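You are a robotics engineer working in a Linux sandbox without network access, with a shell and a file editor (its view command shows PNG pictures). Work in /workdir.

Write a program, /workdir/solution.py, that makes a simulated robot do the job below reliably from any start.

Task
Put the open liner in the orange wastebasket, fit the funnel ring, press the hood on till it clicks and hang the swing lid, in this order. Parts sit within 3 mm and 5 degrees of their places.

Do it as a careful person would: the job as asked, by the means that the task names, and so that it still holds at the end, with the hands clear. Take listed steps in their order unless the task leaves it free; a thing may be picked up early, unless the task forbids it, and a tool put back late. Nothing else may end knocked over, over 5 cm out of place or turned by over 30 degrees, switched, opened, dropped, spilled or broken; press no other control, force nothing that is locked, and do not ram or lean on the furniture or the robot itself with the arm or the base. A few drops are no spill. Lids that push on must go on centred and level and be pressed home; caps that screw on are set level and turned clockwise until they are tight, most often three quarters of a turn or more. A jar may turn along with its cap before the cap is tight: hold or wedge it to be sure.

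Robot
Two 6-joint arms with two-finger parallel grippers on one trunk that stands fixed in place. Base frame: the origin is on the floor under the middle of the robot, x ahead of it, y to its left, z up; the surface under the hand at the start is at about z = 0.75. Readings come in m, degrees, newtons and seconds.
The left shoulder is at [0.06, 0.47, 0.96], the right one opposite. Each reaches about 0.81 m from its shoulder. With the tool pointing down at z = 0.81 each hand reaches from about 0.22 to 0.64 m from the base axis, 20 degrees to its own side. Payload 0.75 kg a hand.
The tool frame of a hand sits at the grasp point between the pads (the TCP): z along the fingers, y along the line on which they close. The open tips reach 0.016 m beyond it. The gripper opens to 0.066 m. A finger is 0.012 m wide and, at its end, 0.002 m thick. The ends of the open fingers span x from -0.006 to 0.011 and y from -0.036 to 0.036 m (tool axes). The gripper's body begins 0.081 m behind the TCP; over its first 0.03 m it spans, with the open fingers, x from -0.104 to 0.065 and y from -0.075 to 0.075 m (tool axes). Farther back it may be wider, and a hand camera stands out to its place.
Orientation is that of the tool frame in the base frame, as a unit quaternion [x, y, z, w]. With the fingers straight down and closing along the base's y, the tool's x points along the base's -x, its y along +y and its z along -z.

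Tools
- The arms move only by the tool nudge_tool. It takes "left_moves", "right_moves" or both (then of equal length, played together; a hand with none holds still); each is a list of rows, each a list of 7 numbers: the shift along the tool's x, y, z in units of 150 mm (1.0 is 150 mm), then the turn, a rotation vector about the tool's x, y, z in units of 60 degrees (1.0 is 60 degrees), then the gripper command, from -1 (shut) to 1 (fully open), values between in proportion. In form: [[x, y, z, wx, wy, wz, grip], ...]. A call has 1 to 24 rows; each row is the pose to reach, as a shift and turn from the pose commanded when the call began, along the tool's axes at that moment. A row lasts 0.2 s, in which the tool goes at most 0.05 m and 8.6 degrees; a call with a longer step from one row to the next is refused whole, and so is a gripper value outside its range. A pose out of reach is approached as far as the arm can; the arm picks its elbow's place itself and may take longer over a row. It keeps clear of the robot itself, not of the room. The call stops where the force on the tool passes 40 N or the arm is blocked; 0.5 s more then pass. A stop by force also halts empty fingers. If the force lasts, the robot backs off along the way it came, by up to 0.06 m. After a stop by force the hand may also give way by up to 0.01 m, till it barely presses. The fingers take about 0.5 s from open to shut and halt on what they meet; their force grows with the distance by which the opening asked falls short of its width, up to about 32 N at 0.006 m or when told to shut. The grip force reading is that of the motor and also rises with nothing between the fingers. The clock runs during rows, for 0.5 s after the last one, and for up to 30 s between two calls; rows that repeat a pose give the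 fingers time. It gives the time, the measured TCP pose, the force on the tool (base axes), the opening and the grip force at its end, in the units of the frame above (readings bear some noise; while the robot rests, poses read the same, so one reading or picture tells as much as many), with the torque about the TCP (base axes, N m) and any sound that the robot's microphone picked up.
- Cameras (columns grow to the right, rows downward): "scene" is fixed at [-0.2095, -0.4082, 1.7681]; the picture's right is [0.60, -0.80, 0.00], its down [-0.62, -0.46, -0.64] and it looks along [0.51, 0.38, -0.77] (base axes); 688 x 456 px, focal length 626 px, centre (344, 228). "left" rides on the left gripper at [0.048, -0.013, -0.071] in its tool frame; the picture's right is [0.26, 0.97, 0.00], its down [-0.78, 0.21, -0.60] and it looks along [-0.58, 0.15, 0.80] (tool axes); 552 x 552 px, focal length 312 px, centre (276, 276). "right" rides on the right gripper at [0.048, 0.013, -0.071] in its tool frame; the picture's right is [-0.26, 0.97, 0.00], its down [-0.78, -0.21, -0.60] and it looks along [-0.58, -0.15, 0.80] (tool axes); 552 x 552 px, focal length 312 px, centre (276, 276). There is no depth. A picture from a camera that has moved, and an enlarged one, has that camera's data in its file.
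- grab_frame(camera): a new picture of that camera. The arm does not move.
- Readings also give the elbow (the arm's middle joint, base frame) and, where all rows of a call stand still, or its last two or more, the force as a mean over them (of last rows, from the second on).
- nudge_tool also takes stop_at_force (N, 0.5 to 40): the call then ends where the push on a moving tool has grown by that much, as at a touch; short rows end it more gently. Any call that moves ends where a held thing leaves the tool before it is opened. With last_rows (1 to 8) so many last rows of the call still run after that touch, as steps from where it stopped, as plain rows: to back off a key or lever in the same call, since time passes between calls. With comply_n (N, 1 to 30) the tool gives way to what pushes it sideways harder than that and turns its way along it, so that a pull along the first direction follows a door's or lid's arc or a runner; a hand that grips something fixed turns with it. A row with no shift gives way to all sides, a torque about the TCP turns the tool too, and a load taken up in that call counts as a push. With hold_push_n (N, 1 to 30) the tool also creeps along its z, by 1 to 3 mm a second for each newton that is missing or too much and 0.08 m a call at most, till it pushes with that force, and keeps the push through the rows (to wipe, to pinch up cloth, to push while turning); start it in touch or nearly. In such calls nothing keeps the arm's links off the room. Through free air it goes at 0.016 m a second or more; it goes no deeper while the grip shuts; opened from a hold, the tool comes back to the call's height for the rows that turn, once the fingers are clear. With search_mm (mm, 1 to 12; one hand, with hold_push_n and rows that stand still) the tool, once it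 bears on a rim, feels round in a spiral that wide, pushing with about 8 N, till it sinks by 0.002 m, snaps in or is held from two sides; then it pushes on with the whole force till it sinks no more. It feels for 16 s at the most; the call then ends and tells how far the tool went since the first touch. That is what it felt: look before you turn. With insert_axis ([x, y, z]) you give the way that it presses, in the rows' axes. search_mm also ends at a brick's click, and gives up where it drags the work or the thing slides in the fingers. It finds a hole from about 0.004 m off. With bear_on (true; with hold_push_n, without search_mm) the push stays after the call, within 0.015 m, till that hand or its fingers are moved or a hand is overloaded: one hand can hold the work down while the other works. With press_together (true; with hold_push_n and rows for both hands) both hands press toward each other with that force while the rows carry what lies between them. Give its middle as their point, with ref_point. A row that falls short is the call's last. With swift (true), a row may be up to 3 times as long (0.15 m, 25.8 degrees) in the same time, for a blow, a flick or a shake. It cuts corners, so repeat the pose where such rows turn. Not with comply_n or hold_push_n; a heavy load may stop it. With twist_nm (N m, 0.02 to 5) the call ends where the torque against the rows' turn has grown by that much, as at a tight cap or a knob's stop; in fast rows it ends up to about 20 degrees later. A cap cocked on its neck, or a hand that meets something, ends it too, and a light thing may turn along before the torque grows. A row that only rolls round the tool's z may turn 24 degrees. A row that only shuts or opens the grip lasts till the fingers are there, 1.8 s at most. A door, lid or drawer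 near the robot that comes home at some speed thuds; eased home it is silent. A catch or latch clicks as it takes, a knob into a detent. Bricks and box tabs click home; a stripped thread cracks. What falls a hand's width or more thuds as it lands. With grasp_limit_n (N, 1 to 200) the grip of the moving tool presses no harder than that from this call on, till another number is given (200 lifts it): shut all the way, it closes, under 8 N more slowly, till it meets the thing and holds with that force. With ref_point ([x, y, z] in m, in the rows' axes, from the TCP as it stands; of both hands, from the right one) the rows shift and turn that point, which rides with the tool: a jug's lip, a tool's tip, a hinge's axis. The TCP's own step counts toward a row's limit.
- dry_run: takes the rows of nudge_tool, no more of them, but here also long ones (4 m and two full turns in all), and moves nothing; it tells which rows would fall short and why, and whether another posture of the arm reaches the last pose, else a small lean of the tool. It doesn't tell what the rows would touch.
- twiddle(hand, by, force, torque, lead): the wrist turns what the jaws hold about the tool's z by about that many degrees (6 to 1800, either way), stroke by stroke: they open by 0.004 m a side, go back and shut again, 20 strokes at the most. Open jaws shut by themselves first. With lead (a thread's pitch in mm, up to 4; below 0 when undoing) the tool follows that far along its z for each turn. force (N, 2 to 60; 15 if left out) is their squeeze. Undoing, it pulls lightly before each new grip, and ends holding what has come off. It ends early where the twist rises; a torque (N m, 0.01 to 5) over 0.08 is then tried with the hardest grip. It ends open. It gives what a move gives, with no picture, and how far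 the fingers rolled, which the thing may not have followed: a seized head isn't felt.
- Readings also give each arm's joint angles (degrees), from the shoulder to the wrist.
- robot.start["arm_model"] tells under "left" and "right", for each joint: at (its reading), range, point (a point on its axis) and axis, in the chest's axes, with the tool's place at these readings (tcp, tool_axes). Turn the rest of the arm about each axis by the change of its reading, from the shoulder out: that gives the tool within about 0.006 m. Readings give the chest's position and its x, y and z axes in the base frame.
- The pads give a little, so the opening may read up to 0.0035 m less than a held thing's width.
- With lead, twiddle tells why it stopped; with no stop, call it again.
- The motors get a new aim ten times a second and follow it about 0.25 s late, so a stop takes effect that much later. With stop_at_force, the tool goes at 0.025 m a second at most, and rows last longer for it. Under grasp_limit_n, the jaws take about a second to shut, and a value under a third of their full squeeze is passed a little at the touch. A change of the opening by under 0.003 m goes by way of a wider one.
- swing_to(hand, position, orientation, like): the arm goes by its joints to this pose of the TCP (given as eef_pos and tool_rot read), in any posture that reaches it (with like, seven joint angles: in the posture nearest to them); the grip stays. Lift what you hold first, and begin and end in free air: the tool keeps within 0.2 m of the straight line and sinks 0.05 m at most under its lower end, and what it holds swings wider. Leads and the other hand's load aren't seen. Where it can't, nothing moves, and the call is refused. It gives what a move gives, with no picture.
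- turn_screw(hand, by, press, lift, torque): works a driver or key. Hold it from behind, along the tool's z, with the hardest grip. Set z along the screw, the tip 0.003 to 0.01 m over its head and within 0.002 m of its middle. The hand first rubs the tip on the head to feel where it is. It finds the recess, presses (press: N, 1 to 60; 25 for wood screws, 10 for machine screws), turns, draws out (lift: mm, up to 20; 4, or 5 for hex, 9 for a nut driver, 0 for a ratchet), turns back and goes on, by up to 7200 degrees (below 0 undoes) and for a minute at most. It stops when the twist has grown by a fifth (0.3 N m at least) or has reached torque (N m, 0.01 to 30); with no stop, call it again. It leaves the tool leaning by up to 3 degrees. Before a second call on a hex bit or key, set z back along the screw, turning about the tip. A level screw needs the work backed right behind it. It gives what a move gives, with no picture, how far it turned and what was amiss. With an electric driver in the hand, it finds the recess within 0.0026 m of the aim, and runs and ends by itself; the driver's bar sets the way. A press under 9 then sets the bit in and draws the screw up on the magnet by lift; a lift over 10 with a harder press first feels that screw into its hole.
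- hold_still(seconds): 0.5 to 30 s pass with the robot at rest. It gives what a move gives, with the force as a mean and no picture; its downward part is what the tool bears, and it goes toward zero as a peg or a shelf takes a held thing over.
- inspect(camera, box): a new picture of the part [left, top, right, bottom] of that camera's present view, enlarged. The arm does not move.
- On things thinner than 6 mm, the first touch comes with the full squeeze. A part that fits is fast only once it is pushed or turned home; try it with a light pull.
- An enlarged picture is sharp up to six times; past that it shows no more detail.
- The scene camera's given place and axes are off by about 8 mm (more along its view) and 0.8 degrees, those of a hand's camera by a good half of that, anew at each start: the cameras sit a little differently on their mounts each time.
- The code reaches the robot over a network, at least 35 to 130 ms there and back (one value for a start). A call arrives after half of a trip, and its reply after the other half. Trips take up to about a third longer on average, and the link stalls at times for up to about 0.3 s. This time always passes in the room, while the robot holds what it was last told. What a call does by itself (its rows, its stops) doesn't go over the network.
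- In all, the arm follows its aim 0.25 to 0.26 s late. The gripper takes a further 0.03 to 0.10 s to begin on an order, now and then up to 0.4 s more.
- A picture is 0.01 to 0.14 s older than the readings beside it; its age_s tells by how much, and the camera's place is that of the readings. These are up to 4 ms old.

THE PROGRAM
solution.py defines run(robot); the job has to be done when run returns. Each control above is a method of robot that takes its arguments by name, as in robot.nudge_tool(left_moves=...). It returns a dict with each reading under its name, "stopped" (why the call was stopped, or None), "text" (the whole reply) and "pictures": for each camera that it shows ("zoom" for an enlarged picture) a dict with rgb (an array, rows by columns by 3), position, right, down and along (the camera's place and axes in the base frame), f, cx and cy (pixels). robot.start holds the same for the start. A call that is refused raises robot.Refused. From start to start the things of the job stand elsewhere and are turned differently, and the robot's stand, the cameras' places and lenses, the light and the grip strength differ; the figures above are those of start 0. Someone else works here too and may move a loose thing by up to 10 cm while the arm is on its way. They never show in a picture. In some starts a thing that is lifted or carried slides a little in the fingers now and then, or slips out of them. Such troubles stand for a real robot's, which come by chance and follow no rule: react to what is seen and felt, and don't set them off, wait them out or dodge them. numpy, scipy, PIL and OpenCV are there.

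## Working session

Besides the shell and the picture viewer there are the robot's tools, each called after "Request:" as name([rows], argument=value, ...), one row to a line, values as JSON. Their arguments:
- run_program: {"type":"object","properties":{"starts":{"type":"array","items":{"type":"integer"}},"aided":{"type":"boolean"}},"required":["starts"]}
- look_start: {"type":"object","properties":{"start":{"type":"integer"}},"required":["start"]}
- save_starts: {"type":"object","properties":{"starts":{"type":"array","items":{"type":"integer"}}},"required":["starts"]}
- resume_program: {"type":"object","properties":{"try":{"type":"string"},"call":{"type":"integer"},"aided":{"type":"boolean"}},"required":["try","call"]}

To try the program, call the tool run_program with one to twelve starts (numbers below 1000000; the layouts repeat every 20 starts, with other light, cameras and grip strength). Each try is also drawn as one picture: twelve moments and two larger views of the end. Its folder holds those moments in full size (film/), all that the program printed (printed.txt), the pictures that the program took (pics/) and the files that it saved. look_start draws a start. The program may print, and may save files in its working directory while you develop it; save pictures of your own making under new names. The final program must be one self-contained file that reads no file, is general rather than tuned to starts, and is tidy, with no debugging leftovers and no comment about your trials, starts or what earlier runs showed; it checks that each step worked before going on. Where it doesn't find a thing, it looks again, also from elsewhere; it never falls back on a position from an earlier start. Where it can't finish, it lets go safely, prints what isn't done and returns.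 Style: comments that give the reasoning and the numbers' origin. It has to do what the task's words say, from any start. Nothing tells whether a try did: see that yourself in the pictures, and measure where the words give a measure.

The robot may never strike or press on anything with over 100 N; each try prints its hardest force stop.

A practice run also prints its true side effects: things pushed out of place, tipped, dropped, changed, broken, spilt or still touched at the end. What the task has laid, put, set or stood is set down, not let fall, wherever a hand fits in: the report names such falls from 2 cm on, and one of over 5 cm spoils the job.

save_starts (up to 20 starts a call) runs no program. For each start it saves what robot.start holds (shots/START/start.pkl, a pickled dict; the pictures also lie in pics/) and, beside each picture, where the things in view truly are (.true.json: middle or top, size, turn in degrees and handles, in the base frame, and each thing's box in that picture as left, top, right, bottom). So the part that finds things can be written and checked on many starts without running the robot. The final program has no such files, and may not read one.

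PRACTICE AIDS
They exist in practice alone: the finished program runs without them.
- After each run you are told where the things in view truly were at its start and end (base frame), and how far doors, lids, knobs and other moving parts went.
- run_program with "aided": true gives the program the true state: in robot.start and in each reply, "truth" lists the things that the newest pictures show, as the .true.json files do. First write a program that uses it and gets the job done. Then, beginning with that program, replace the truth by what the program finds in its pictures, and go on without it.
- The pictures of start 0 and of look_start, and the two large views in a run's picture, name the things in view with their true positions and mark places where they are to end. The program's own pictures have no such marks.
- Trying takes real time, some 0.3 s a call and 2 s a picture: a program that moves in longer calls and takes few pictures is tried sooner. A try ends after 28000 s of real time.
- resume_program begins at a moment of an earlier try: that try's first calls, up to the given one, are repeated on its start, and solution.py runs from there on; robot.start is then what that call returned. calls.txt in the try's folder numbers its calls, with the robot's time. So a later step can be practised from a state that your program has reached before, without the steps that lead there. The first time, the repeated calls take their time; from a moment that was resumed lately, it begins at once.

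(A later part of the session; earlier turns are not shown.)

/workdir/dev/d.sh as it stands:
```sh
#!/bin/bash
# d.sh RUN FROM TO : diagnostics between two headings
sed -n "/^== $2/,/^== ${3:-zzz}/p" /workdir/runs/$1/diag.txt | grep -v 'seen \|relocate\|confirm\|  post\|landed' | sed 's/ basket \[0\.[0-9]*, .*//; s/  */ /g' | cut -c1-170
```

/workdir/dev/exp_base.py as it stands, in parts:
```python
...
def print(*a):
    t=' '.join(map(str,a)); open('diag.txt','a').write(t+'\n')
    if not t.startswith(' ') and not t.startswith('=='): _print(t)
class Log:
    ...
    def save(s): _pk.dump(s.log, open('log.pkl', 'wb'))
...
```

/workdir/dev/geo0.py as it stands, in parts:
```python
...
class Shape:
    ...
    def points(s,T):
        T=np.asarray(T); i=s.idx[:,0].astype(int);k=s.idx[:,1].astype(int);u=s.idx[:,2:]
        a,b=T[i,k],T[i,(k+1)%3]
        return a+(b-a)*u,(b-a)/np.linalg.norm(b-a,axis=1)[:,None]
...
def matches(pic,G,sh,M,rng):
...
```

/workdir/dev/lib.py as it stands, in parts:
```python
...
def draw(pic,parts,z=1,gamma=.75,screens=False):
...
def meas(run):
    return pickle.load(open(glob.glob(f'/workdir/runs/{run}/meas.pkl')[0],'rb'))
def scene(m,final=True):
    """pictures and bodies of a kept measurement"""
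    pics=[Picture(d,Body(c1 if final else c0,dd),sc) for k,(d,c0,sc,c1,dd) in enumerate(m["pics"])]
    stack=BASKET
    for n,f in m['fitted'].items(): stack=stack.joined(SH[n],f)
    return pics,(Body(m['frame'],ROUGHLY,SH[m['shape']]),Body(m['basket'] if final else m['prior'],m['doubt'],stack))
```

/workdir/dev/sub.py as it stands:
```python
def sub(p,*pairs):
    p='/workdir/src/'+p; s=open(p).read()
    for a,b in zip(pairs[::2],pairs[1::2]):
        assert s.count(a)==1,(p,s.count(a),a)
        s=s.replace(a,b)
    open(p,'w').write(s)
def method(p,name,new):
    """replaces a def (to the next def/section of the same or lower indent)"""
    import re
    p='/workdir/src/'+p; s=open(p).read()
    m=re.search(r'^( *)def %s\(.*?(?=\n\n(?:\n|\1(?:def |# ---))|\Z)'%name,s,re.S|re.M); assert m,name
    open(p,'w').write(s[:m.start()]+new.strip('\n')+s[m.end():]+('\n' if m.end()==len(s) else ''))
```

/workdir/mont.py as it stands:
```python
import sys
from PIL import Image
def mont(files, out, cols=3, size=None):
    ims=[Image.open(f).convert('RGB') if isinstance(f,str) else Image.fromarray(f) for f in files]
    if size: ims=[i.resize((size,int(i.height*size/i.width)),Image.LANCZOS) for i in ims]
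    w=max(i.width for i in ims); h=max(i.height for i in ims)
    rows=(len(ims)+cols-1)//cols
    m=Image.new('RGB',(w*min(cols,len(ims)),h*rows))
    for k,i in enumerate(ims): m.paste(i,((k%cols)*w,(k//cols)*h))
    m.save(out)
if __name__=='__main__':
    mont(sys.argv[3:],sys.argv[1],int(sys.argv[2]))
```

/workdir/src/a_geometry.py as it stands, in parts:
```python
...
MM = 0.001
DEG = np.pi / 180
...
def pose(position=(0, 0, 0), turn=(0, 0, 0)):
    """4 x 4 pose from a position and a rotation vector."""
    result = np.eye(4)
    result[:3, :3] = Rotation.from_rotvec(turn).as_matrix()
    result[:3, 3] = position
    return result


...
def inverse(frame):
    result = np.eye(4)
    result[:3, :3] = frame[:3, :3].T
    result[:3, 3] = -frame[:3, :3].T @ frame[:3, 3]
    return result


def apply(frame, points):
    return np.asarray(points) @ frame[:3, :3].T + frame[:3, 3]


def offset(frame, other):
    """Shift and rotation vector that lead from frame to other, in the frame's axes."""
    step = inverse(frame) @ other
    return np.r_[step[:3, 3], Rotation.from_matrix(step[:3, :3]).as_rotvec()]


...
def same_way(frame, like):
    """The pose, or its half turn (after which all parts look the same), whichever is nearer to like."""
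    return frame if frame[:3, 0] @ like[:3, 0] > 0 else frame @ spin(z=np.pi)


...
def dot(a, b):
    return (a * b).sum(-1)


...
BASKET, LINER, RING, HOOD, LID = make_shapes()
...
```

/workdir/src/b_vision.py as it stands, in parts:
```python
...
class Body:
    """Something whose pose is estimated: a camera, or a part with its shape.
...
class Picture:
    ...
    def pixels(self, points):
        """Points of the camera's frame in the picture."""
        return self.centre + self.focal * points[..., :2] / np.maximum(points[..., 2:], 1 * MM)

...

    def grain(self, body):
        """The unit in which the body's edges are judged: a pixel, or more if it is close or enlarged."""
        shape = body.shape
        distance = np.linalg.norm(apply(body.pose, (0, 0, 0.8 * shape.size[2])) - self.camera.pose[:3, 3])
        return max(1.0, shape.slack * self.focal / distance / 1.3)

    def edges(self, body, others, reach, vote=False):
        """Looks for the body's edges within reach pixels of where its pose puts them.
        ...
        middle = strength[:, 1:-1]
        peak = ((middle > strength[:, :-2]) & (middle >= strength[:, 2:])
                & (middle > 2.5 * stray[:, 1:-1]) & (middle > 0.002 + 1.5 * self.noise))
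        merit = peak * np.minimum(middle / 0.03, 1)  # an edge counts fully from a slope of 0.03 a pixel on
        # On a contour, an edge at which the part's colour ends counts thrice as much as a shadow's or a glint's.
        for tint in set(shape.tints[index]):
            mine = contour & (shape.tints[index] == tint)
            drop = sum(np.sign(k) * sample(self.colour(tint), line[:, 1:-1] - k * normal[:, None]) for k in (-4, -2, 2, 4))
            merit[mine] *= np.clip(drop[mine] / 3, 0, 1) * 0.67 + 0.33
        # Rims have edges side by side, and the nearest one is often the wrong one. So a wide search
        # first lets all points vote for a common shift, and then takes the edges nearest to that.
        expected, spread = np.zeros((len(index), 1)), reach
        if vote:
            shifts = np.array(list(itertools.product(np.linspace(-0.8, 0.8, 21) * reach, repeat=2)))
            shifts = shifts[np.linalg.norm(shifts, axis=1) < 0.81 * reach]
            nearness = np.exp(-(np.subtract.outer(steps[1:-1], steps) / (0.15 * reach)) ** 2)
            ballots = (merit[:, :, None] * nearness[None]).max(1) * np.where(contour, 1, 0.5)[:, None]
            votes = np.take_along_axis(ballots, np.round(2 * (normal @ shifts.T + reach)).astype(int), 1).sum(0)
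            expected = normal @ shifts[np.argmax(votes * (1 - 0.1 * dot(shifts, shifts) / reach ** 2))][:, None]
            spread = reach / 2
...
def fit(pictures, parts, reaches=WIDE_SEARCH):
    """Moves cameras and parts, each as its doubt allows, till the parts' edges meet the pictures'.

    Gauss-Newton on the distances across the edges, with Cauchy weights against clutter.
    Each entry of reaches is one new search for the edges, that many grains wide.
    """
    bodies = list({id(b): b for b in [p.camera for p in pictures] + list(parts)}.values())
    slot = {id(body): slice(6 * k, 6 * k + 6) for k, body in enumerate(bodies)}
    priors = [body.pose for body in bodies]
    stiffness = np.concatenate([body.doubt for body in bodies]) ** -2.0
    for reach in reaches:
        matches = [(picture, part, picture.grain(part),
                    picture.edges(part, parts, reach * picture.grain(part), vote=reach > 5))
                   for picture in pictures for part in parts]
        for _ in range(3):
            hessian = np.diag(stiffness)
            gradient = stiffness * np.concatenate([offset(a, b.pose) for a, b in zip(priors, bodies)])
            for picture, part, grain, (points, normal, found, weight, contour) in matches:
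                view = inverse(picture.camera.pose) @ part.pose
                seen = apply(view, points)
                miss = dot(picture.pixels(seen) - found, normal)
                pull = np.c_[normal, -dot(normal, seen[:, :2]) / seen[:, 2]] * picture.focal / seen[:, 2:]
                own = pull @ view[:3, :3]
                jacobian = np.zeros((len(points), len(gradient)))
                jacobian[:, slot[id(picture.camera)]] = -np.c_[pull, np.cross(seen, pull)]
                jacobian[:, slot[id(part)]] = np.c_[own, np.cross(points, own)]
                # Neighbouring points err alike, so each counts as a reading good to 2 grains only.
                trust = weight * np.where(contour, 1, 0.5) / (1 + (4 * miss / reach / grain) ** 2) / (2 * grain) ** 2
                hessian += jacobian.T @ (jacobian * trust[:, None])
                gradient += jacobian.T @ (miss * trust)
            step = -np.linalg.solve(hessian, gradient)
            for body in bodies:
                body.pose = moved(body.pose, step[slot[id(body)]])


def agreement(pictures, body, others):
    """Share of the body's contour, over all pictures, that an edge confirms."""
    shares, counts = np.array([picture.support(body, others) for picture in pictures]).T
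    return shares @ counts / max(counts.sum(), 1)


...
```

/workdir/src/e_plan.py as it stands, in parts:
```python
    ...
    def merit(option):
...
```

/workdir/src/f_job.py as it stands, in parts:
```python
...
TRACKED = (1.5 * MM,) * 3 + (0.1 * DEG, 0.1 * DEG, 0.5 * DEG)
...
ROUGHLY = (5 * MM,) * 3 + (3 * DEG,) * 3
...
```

```bash
cd /workdir; for s in 9 0; do echo "#### $s"; dev/d.sh 021_start$s liner | grep -v '^ miss' | sed 's/ cam \[[^]]*\]//' | head -42; done
```

```text
#### 9
== liner ['l -48,46/0 l 0 t-107 c2'] 53.9
 width 0.001 32.8
 fit 11 of 4 0.65/285 0.95/221 0.85/266 0.84/193 basket [-0.0 -0.4 -0.0 | 0.0 0.0 -0.0]
 in hand [-2.1 4.8 -9.4 | 5.6 2.9 -1.4] at [-3.5 5.5 174.1 | 6.6 2.4 -1.1] 0.0012
 TRUE liner [ -2.7 -1.7 159. ] yaw tilt 0 1.063
 fit 1 of 1 0.90/276 0.84/196 0.66/285 0.93/218 basket [-0.0 -0.0 -0.0 | 0.0 0.0 -0.1]
 in hand [0.9 9.9 -9.5 | 4.7 2.2 3.2] at [3.2 3.9 160.2 | -1.3 -0.6 4.7] 0.0012
 TRUE liner [ 1.7 5.6 146. ] yaw tilt 0 1.046
 fit 1 of 1 0.70/285 0.95/216 0.85/273 0.79/196 basket [0.0 -0.1 -0.0 | 0.0 0.0 0.1]
 in hand [1.0 9.6 -9.2 | 4.9 2.9 2.9] at [-1.3 -0.2 159.6 | 0.2 1.1 -0.4] 0.0012
 TRUE liner [ -1.2 0.7 145. ] yaw tilt 0 1.045
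 fit 1 of 1 0.70/194 0.77/208 0.59/182 0.93/247 basket [-0.4 0.1 0.0 | 0.0 -0.0 0.0]
 in hand [-2.6 9.8 -10.0 | 4.9 2.8 3.1] at [-3.8 -0.8 59.3 | -0.2 -0.1 0.4] 0.0012
 TRUE liner [-2.4 1.5 45. ] yaw tilt 0 0.947
 fit 1 of 1 0.64/151 0.93/329 0.68/167 0.91/248 basket [-3.4 -0.9 0.1 | 0.8 0.3 -0.2]
 in hand [-8.2 9.3 -9.6 | 4.9 2.8 3.3] at [-8.9 -3.8 12.2 | 0.5 0.2 0.4] 0.001
 TRUE liner [-0. -4.1 0. ] yaw tilt 1 0.902
 went in [-9.0 -3.6 0.2 | 0.5 0.2 0.4] highest 0.8 [3.1, -2.9, 0.1]
 fit 1 of 1 0.97/115 0.94/246 0.96/104 0.89/345 basket [3.7 -0.5 -0.1 | -0.7 -0.1 -1.0]
 sits [-1.6 1.7 -0.5 | -0.3 0.4 -2.5]
 TRUE liner [ 1.7 -2.6 -13. ] yaw tilt 0 0.886
== funnel ring ['r 0,47/40 l 0 t 76 c3'] 188.0
 width 0.0048 32.9
 fit 1 of 1 0.82/391 0.86/390 0.87/418 0.80/382 0.57/175 0.80/166 basket [0.1 -0.0 -0.0 | 0.0 -0.0 0.0]
 in hand [1.3 1.3 -11.0 | 12.5 0.4 0.0] at [2.6 1.8 90.5 | 12.3 0.5 -0.2] 0.0038
 TRUE funnel ring [ -1. -0.3 155. ] yaw 0.0 tilt 12 0 
 fit 1 of 1 0.77/433 0.68/223 0.82/425 0.75/257 0.42/174 0.31/99 basket [0.0 0.4 -0.0 | -0.1 -0.0 0.0]
 in hand [1.7 1.3 -10.6 | 12.6 0.6 0.3] at [-0.3 1.2 23.9 | 12.5 0.2 0.0] 0.0038
 TRUE funnel ring [ 2.2 -0.4 87. ] yaw 0.0 tilt 12 0 
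 fit 11 of 8 0.78/429 0.87/206 0.72/433 0.85/163 0.77/188 0.79/58 basket [1.7 -1.1 0.1 | 0.3 0.1 -0.3]
 in hand [2.7 -1.2 -9.0 | 8.3 0.5 -0.1] at [-2.8 2.1 7.7 | 7.2 0.0 -0.5] 0.0042
 TRUE funnel ring [ 3.2 -0.2 73. ] yaw 0.0 tilt 7 0 
 went in [-2.8 1.6 1.3 | 0.7 -0.0 -0.5] highest 2.2 [1.9, -0.1, -0.9]
 fit 3 of 3 0.75/450 0.85/206 0.80/449 0.91/245 basket [-0.7 -0.0 -0.0 | -0.2 -0.1 0.2]
 sits [-1.2 5.5 4.7 | 4.0 -0.0 -0.1]
 TRUE funnel ring [ 2.3 -4.6 70. ] yaw 0.0 tilt 4 0 
The funnel ring sits askew; once more.
== funnel ring ['l 0,47/40 l 0 t 0 c0'] 302.7
Trouble: the funnel ring is not where it was.
Trouble: the wastebasket is not where it was.
Trouble: the wastebasket is not where it was.
Trouble: the wastebasket is not where it was.
#### 0
== liner ['l 48,46/0 l 0 t -4 c1'] 51.2
 width 0.0012 32.3
 fit 1 of 1 0.95/281 0.83/221 0.98/215 0.86/199 basket [0.1 -0.1 -0.0 | 0.0 0.0 0.0]
 in hand [0.5 8.7 -6.1 | 4.3 1.2 2.5] at [1.3 9.9 177.2 | 3.7 1.0 2.7] 0.0012
 TRUE liner [ -1. -7. 163.] yaw tilt 0 1.065
 fit 1 of 1 0.94/277 0.92/194 0.93/280 0.83/215 basket [0.3 -0.0 -0.0 | 0.0 0.0 0.0]
 in hand [-0.3 11.9 -5.8 | 3.8 0.6 0.2] at [-0.8 4.1 161.1 | -0.3 -0.7 -2.3] 0.0012
 TRUE liner [ 3. -5. 147.] yaw tilt 0 1.048
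 fit 1 of 1 0.92/280 0.84/219 0.96/269 0.93/195 basket [0.1 0.0 -0.0 | -0.0 0.0 -0.0]
 in hand [0.4 11.1 -6.1 | 3.8 0.7 0.6] at [2.0 0.2 158.2 | 0.2 -0.3 0.4] 0.0012
 TRUE liner [ -0. -1. 145.] yaw tilt 0 1.045
 fit 1 of 1 0.96/165 0.92/209 0.84/203 0.78/244 basket [0.1 -0.1 -0.0 | 0.0 0.0 0.0]
 in hand [0.7 12.3 -6.5 | 3.7 0.8 0.6] at [0.2 0.5 59.6 | -0.2 0.1 0.3] 0.0012
 TRUE liner [-0. -1. 47.] yaw tilt 0 0.947
 fit 1 of 1 0.95/154 0.92/329 0.92/96 0.93/260 basket [-0.7 0.1 0.0 | -0.3 0.3 0.0]
 in hand [1.1 13.3 -6.6 | 3.8 0.8 0.7] at [1.3 0.3 1.7 | 0.3 -0.3 0.1] 0.0012
 TRUE liner [ -1. 0. -11.] yaw tilt 0 0.889
 went in [1.3 0.3 0.7 | 0.3 -0.3 0.1] highest 1.2 [0.3, -0.1, 0.3]
 fit 1 of 1 0.99/110 0.90/278 0.99/135 0.88/351 basket [0.8 0.7 -0.0 | 0.2 0.0 0.2]
 sits [0.4 -0.4 0.1 | 0.2 0.1 -1.3]
== funnel ring ['r 0,47/40 l 0 t 999 c18'] 168.8
 width 0.0048 31.6
 fit 1 of 1 0.82/357 0.91/381 0.84/396 0.80/376 0.55/173 0.85/185 basket [0.2 -0.2 0.0 | 0.1 -0.0 -0.2]
 in hand [-0.0 -6.0 -5.7 | -12.2 0.2 -0.8] at [-2.8 -5.4 96.3 | -12.2 1.2 -1.2] 0.0039
 TRUE funnel ring [ -0. -3. 158.] yaw -1.0 tilt 12 0 
 fit 1 of 1 0.80/420 0.80/188 0.91/306 0.88/231 0.90/175 0.87/83 basket [0.3 -0.0 0.1 | 0.0 0.0 0.1]
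 in hand [0.2 -6.8 -7.4 | -11.4 0.0 -0.4] at [0.8 -1.7 21.9 | -11.5 0.1 0.2] 0.0039
 TRUE funnel ring [ 2. 1. 85.] yaw 0.0 tilt 12 0 
 fit 1 of 1 0.81/329 0.88/195 0.85/420 0.86/150 0.91/178 0.71/73 basket [1.6 -0.5 0.2 | -0.1 0.1 0.1]
 in hand [-1.2 -4.3 -3.9 | -7.8 -0.3 -0.8] at [-0.7 -0.4 9.4 | -7.5 0.0 -0.2] 0.0039
 TRUE funnel ring [ 0. 2. 74.] yaw 0.0 tilt 8 0 
 went in [-0.7 -0.1 3.2 | -1.0 0.0 -0.2] highest 4.3 [-0.8, -5.2, 0.4]
 fit 1 of 1 0.76/449 0.78/274 0.90/425 0.90/219 basket [-1.4 0.5 -0.0 | -0.1 -0.1 0.2]
 sits [1.7 12.6 8.0 | 4.7 0.4 -0.3]
 TRUE funnel ring [ -0. -12. 71.] yaw 0.0 tilt 5 0 
The funnel ring sits askew; once more.
== funnel ring ['l 0,47/40 l 8 t 0 c0'] 292.2
 width 0.0054 32.1
 fit 11 of 8 0.76/325 0.30/393 0.91/389 0.41/343 0.50/210 0.43/200 basket [0.6 1.7 0.1 | -0.2 0.2 0.2]
Trouble: the funnel ring and the basket do not show as they should.
Trouble: the wastebasket is not where it was.
Trouble: the wastebasket is not where it was.
```

```bash
cd /workdir/dev; cat see.py; python3 see.py 021_start9:8 021_start9:9
```

```text
from lib import *
ims=[]
for a in sys.argv[1:]:
    run,k=a.split(':'); m=meas(run)[int(k)]
    pics,bodies=scene(m)
    ims+=[draw(p,bodies) for p in pics]
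mont(ims,'/workdir/v/see.png',4 if len(ims)>4 else 2,size=None if len(ims)<=4 else 480)
```

View /workdir/v/see.png

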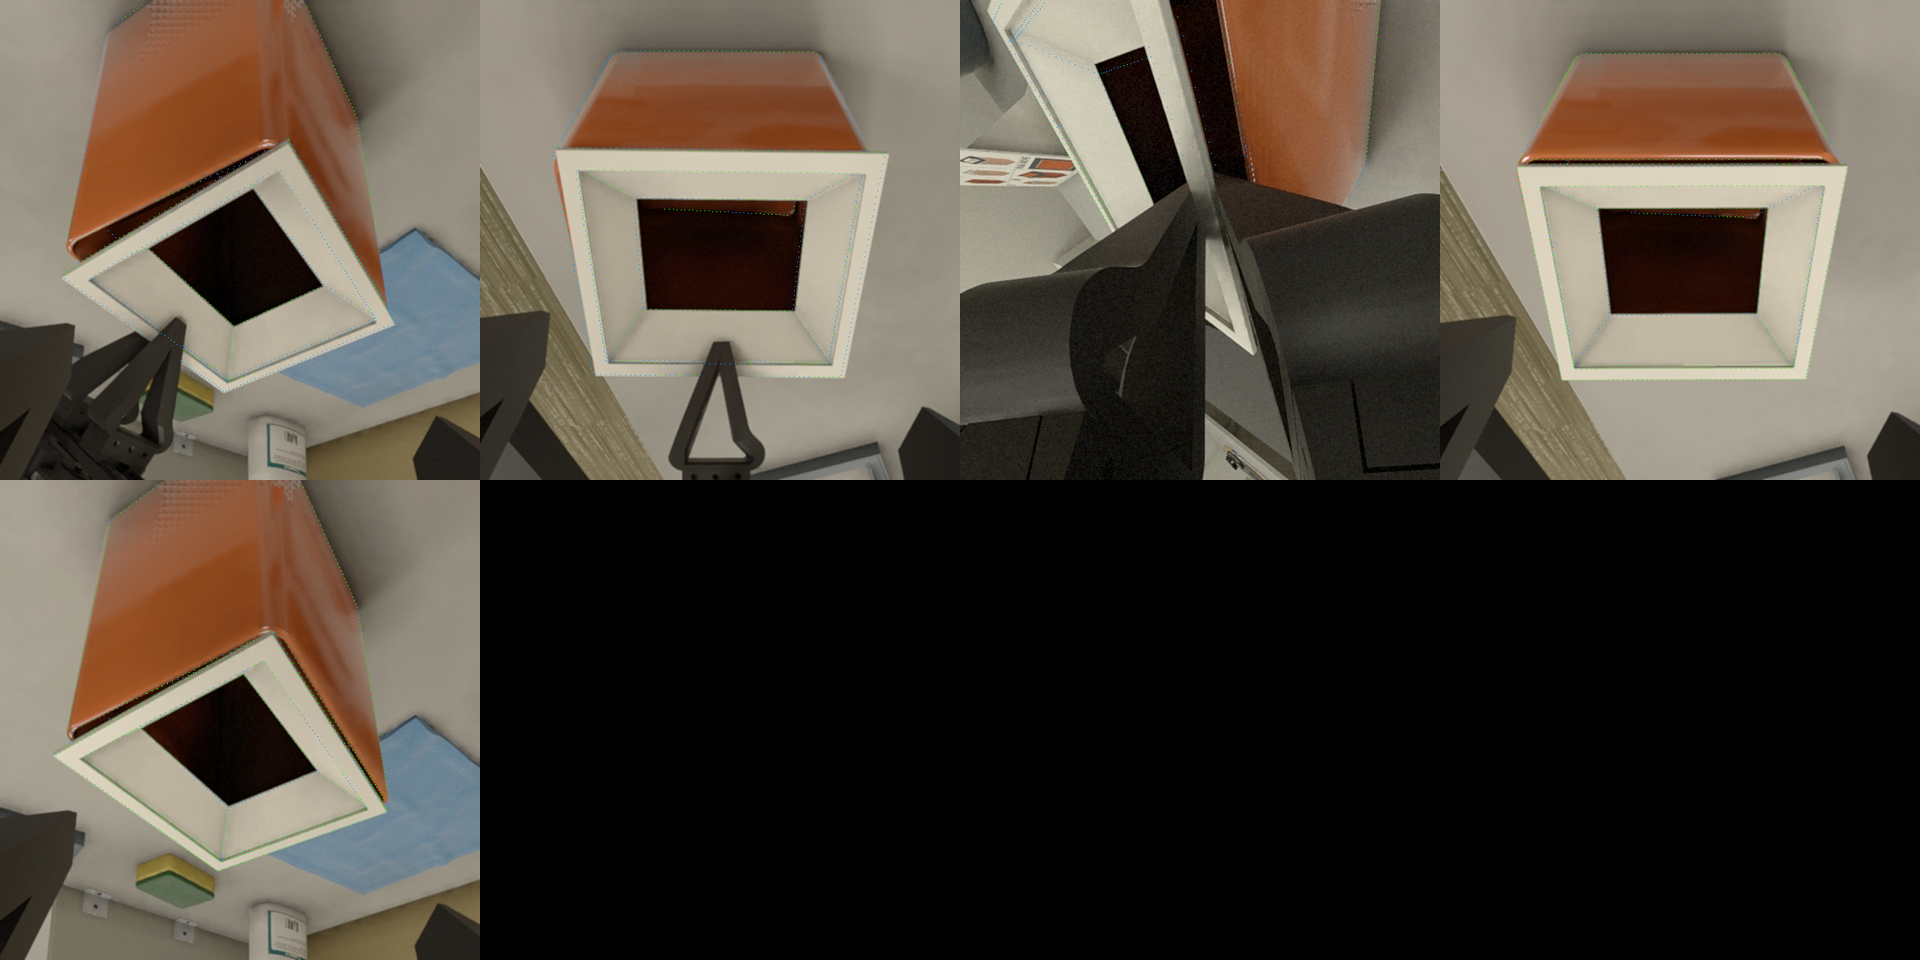

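```bash
cd /workdir; for s in 7 12; do echo "#### $s"; dev/d.sh 021_start$s liner | grep -v '^ miss' | sed 's/ cam \[[^]]*\]//; s/ basket \[[^]]*\]//; s/yaw tilt//' | head -36; done; cd dev; python3 - <<'E'
from lib import *
ims=[]
for k in (2,4):
    pics,bodies=scene(meas('021_start9')[k]); ims+=[draw(p,bodies,gamma=.6) for p in pics]
mont(ims,'/workdir/v/see.png',4,size=450)
E
```

```text
#### 7
== liner ['l 35,46/0 l32 t -1 c13'] 52.4
 width 0.0015 24.2
 fit 1 of 1 0.94/245 0.92/218 0.98/201 0.93/194
 in hand [-0.6 26.5 -14.8 | 15.2 0.6 3.4] at [-1.0 29.5 170.8 | 14.9 0.5 3.3] 0.0015
 TRUE liner [ 1.5 -15.1 155. ]  0 1.064
 fit 1 of 1 0.82/274 0.98/192 0.86/281 0.91/210
 in hand [-4.5 34.3 -14.7 | 16.8 0.3 0.5] at [-3.5 7.3 158.8 | 1.5 -0.6 -2.8] 0.0015
 TRUE liner [ 4.8 -6.2 145. ]  0 1.045
 fit 1 of 1 0.86/281 0.91/217 0.85/273 0.97/196
 in hand [-4.6 34.5 -15.1 | 16.7 0.4 0.5] at [-1.0 -0.6 161.0 | -0.2 0.3 0.1] 0.0015
 TRUE liner [ 1. -0. 147.]  0 1.047
 fit 1 of 1 0.69/156 0.94/209 0.79/203 0.88/242
 in hand [-5.2 37.0 -15.2 | 16.7 0.5 0.7] at [0.7 2.7 58.5 | -0.0 -0.3 0.2] 0.0015
 TRUE liner [-1.1 -2. 46. ]  0 0.946
 fit 1 of 1 0.66/163 0.86/329 0.72/128 0.94/265
 in hand [-4.0 36.9 -16.3 | 16.7 0.6 -0.0] at [0.7 -4.0 13.3 | 0.1 0.4 -0.6] 0.0015
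 TRUE liner [-1.8 3.1 2. ]  0 0.902
 went in [0.6 -4.0 0.7 | 0.1 0.4 -0.6] highest 1.2 [0.2, -2.1, -0.1]
 fit 1 of 1 0.97/125 0.94/282 0.81/197 0.91/311
 sits [9.9 -8.6 -5.0 | -1.2 -0.6 0.0]
The liner sits askew; once more.
== liner ['r -48,46/0 l 0 t -0 c0'] 177.6
 width 0.0 17.2
Trouble: the liner is not in the fingers.
Trouble: the wastebasket is not where it was.
Trouble: the wastebasket is not where it was.
Trouble: the wastebasket is not where it was.
Giving up: the liner is not in place after 5 tries.
Not done: liner, funnel ring, hood, swing lid
cpu 77
#### 12
== liner ['l 48,46/0 l 0 t 6 c0', 'r -45,46/0 l 8 t -89 c6'] 50.8
 width 0.0013 24.5
 width 0.0015 24.2
 fit 1 of 1 0.93/224 0.93/173 0.97/259 0.84/221
 in hand [-3.6 4.3 -1.7 | 2.1 0.2 -1.7] at [-3.1 0.7 180.6 | 2.4 0.4 -1.5] 0.0015
 TRUE liner [ -2. 0.4 167. ]  0 1.068
 fit 1 of 1 0.95/259 0.87/213 0.91/220 0.95/173
 in hand [-2.2 6.6 -1.4 | 2.2 0.1 -0.3] at [1.5 1.3 161.8 | -0.0 -0.1 1.4] 0.0015
 TRUE liner [ 2.5 2.6 148. ]  0 1.048
 fit 1 of 1 0.90/124 0.94/203 0.90/148 0.91/247
 in hand [-2.2 6.3 -2.1 | 2.2 0.2 -0.2] at [0.3 -0.4 61.0 | 0.0 -0.0 -0.0] 0.0015
 TRUE liner [ 1.2 0.8 48. ]  0 0.948
 fit 1 of 1 0.39/108 0.90/297 0.35/89 0.90/273
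Trouble: the liner and the basket do not show as they should.
== liner ['r -45,46/0 l 8 t -87 c5'] 274.2
 width 0.0017 24.0
 fit 1 of 1 0.93/236 0.94/171 0.95/262 0.90/215
 in hand [-5.9 9.5 -9.2 | 4.1 1.5 -2.2] at [-6.6 8.6 173.4 | 3.8 0.8 -1.7] 0.0015
 TRUE liner [ -5. 6. 160.]  0 1.063
 fit 1 of 1 0.96/264 0.86/212 0.88/226 0.93/173
 in hand [-4.2 11.9 -9.1 | 4.7 1.3 -0.9] at [1.3 1.3 159.1 | 0.3 -0.0 1.5] 0.0015
 TRUE liner [ 1.3 1.8 146. ]  0 1.045
 fit 1 of 1 0.88/127 0.93/207 0.96/157 0.90/246
 in hand [-4.6 11.9 -10.3 | 4.7 1.4 -0.7] at [-0.7 -0.9 58.5 | -0.2 0.1 0.3] 0.0015
 TRUE liner [ 0. 0. 46.]  0 0.946
 fit 1 of 1 0.78/149 0.89/266 0.93/55 0.91/273
 in hand [-0.2 12.2 -9.8 | 4.7 1.5 -0.8] at [9.1 0.1 2.3 | -0.1 -0.2 0.7] 0.0015
 TRUE liner [ 2.1 0.6 -11. ]  0 0.889
 went in [9.1 0.1 1.3 | -0.1 -0.2 0.7] highest 1.6 [-1.5, -1.2, 0.4]
 fit 3 of 3 0.77/86 0.89/323 0.79/136 0.94/315
 sits [9.6 -4.3 5.7 | -7.5 -1.7 1.9]
 TRUE liner [ 3.1 0.5 -13. ]  0 0.886
The liner sits askew; once more.
== liner ['r 48,46/0 l 0 t -2 c0'] 401.7
 width 0.0 18.0
Trouble: the liner is not in the fingers.
```

View /workdir/v/see.png

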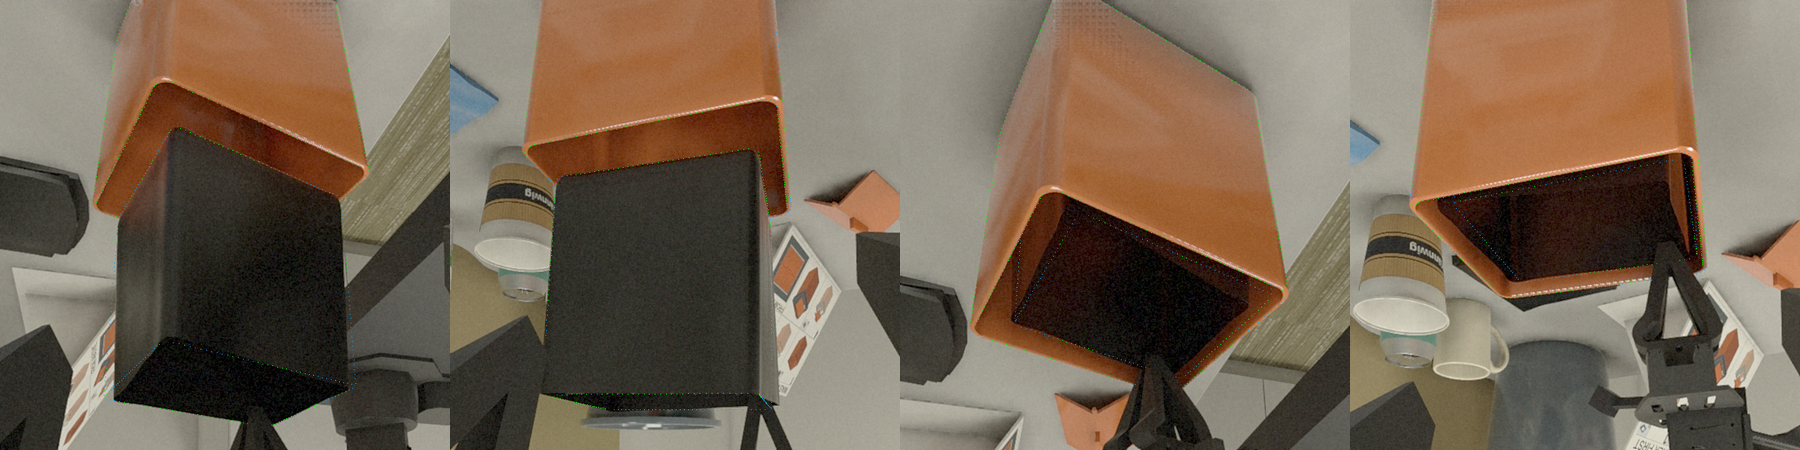

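```bash
cd /workdir/dev; python3 - <<'E'
from lib import *
ims=[]
for r,k in (('021_start7',5),('021_start12',8)):
    pics,bodies=scene(meas(r)[k])
    for p in pics:
        im=draw(p,bodies,gamma=.5); U=p.pixels(apply(inverse(p.camera.pose)@bodies[1].pose,BASKET.points[BASKET.points[:,2]>.14])); c=((U.min(0)+U.max(0))/2).astype(int); h=int(np.ptp(U[:,0])*.55)
        ims.append(cv2.resize(cv2.getRectSubPix(im,(2*h,int(1.3*h)),tuple(map(float,c))),(700,455)))
from PIL import Image
Image.fromarray(np.vstack([np.hstack(ims[:2]),np.hstack(ims[2:])])).save('../v/see.png')
E
```

```text
(no output)
```

View /workdir/v/see.png

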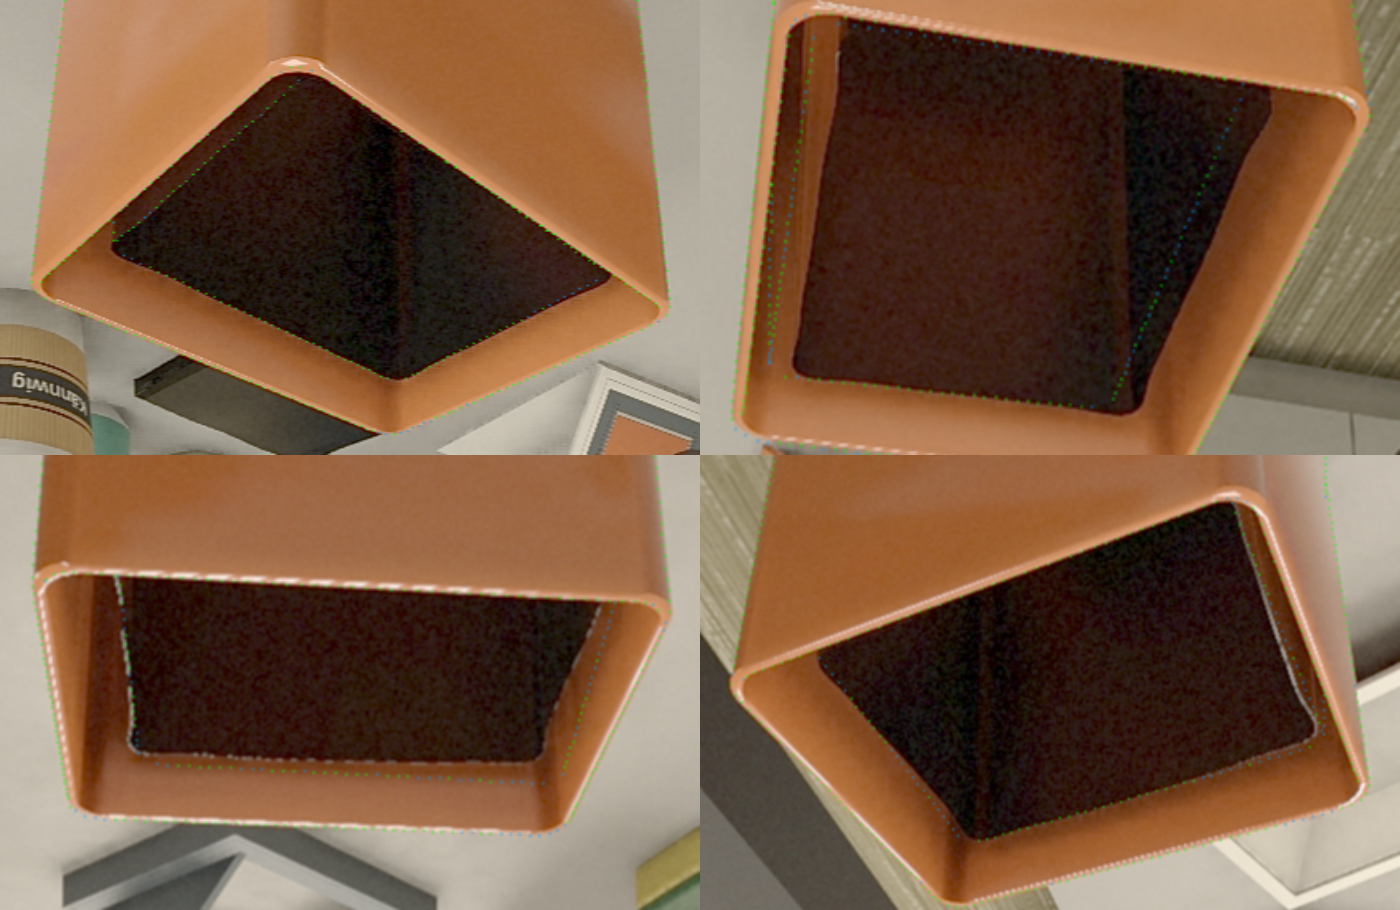

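```bash
cd /workdir/dev; python3 - <<'E'
from sub import *
sub('b_vision.py','''        matches = [(picture, part, picture.grain(part),
                    picture.edges(part, parts, reach * picture.grain(part), vote=reach > 5))
                   for picture in pictures for part in parts]
''','''        matches = []
        for picture, part in itertools.product(pictures, parts):
            grain = picture.grain(part)
            width = min(reach * grain, max(3 * grain, 2.5 * picture.uncertainty(part)))
            matches.append((picture, part, grain, width, picture.edges(part, parts, width, vote=width > 5 * grain)))
''','for picture, part, grain, (points, normal, found, weight, contour) in matches:','for picture, part, grain, width, (points, normal, found, weight, contour) in matches:',
'(4 * miss / reach / grain) ** 2','(4 * miss / width) ** 2',
'''    Each entry of reaches is one new search for the edges, that many grains wide.
''','''    Each entry of reaches is one new search for the edges, that many grains wide if the doubts
    call for as much.
''','''    def grain(self, body):
        """The unit in which the body's edges are judged: a pixel, or more if it is close or enlarged."""
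        shape = body.shape
        distance = np.linalg.norm(apply(body.pose, (0, 0, 0.8 * shape.size[2])) - self.camera.pose[:3, 3])
        return max(1.0, shape.slack * self.focal / distance / 1.3)
''','''    def scale(self, body):
        """Pixels for a metre at the body."""
        return self.focal / np.linalg.norm(apply(body.pose, (0, 0, 0.8 * body.shape.size[2])) - self.camera.pose[:3, 3])

    def grain(self, body):
        """The unit in which the body's edges are judged: a pixel, or more if it is close or enlarged."""
        return max(1.0, body.shape.slack * self.scale(body) / 1.3)

    def uncertainty(self, body):
        """By how many pixels the doubts about body and camera may put an edge off."""
        spreads = np.array([body.doubt[0], body.doubt[3:].max() * body.shape.size.max() / 2, self.camera.doubt[0]])
        return np.linalg.norm([*spreads * self.scale(body), self.camera.doubt[3] * self.focal])
''','''            merit[mine] *= np.clip(drop[mine] / 3, 0, 1) * 0.67 + 0.33
''','''            merit[mine] *= np.clip(drop[mine] / 3, 0, 1) * 0.67 + 0.33
            if tint == "black":  # whatever is next to it is redder, even the basket's wall in the shade
                merit[mine] *= dot(slope[mine, 1:-1, 0], normal[mine, None]) > 0
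''')
E
cat > t_meas.py <<'E'
from lib import *
from multiprocessing import Pool
TN={'liner':'open liner','funnel ring':'funnel ring','hood':'basket hood','swing lid':'swing lid'}
MID={'liner':58,'funnel ring':12.5,'hood':28.4,'swing lid':22.1}
def true_off(m):
    T={t['name']:t for t in m['truth'] or []}; t=T.get(TN[m['shape']]); b=T.get('orange wastebasket')
    if t and b: return m['basket'][:3,:3].T@(np.array(t['centre'])-b['centre'])/MM
def off(m,frame,basket): return apply(inverse(basket)@frame,(0,0,MID[m['shape']]*MM))/MM-(0,0,75)
E
cat > t_liner.py <<'E'
from t_meas import *
for r in sys.argv[1:]:
    M=meas(r)
    for k,m in enumerate(M):
        if m['shape']!='liner': continue
        h=(inverse(m['basket'])@m['starts'][0])[2,3]
        doubt=(3*MM,3*MM,.3*MM,.3*DEG,.3*DEG,2*DEG) if not m['held'] else TRACKED if len(m['starts'])==1 else ROUGHLY
        if h>.1: continue
        pics,(a,b)=scene(m,False); a=Body(m['starts'][0],doubt,LINER); fit(pics,[a,b]); t=true_off(m)
        print(r,k,'held' if m['held'] else 'rest','old',off(m,m['frame'],m['basket']).round(1),'new',off(m,a.pose,b.pose).round(1),'true',None if t is None else t.round(1),'%.2f'%agreement(pics,a,[a,b]),'yaw %.1f'%(offset(b.pose,same_way(a.pose,b.pose))[5]/DEG))
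E
python3 t_liner.py 021_start9 021_start0 021_start7 021_start12
```

```text
021_start9 3 held old [ 3.8  0.6 46.3] new [ 0.9 -0.2 46.4] true [ 2.4 -1.4 45. ] 0.35 yaw 0.1
021_start9 4 held old [ 8.7  4.4 -0.8] new [ 0.8  5.  -0.8] true [ 0.   4.1 -0.1] 0.68 yaw -0.1
021_start9 5 rest old [ -1.2   2.1 -13.5] new [ -7.3  -0.3 -12.9] true [ -1.7   2.6 -13. ] 0.48 yaw 3.1
021_start0 3 held old [ 0.3  0.7 46.6] new [ 0.   0.4 46.7] true [-0.1  1.  47. ] 0.60 yaw 0.6
021_start0 4 held old [  0.9   0.1 -11.3] new [  0.5  -0.1 -11.4] true [  1.1   0.  -11. ] 0.66 yaw 0.0
021_start0 5 rest old [  0.5  -0.5 -12.9] new [  0.5  -0.9 -13. ] true None 0.67 yaw -1.2
021_start7 3 held old [ 0.4  2.7 45.5] new [ 0.8  1.6 45.2] true [ 1.1  2.  46. ] 0.52 yaw 0.0
021_start7 4 held old [ 1.  -4.2  0.3] new [ 0.9 -5.4 -0.1] true [ 1.9 -3.1  2. ] 0.49 yaw -0.3
021_start7 5 rest old [  9.3  -7.4 -18. ] new [  2.3  -3.  -13. ] true None 0.49 yaw -2.5
021_start12 2 held old [ 0.2 -0.5 48. ] new [ 0.3 -0.4 47.7] true [ 1.2  0.8 48. ] 0.76 yaw 0.1
021_start12 3 held old [ 5.6 -9.6 -0.6] new [  2.   -1.5 -10.8] true [  3.1   0.4 -10. ] 0.73 yaw 0.8
021_start12 6 held old [-0.6 -0.7 45.5] new [-0.7 -0.4 45.4] true [-0. -0. 46.] 0.74 yaw 0.1
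021_start12 7 held old [  8.9   0.2 -10.7] new [  2.2  -1.2 -11.7] true [  2.2   0.6 -11. ] 0.75 yaw 0.9
021_start12 8 rest old [ 7.8  3.2 -7.8] new [  4.7  -6.9 -12.9] true [  3.2   0.4 -13. ] 0.62 yaw 0.7
021_start12 9 rest old [ 4.6  4.2 -8.8] new [  3.7  -1.1 -13.2] true [  2.1   0.7 -13. ] 0.76 yaw 0.8
021_start12 10 rest old [  5.8   2.1 -10.4] new [  3.8  -0.3 -13.1] true [  2.2   0.7 -13. ] 0.78 yaw 1.1
```

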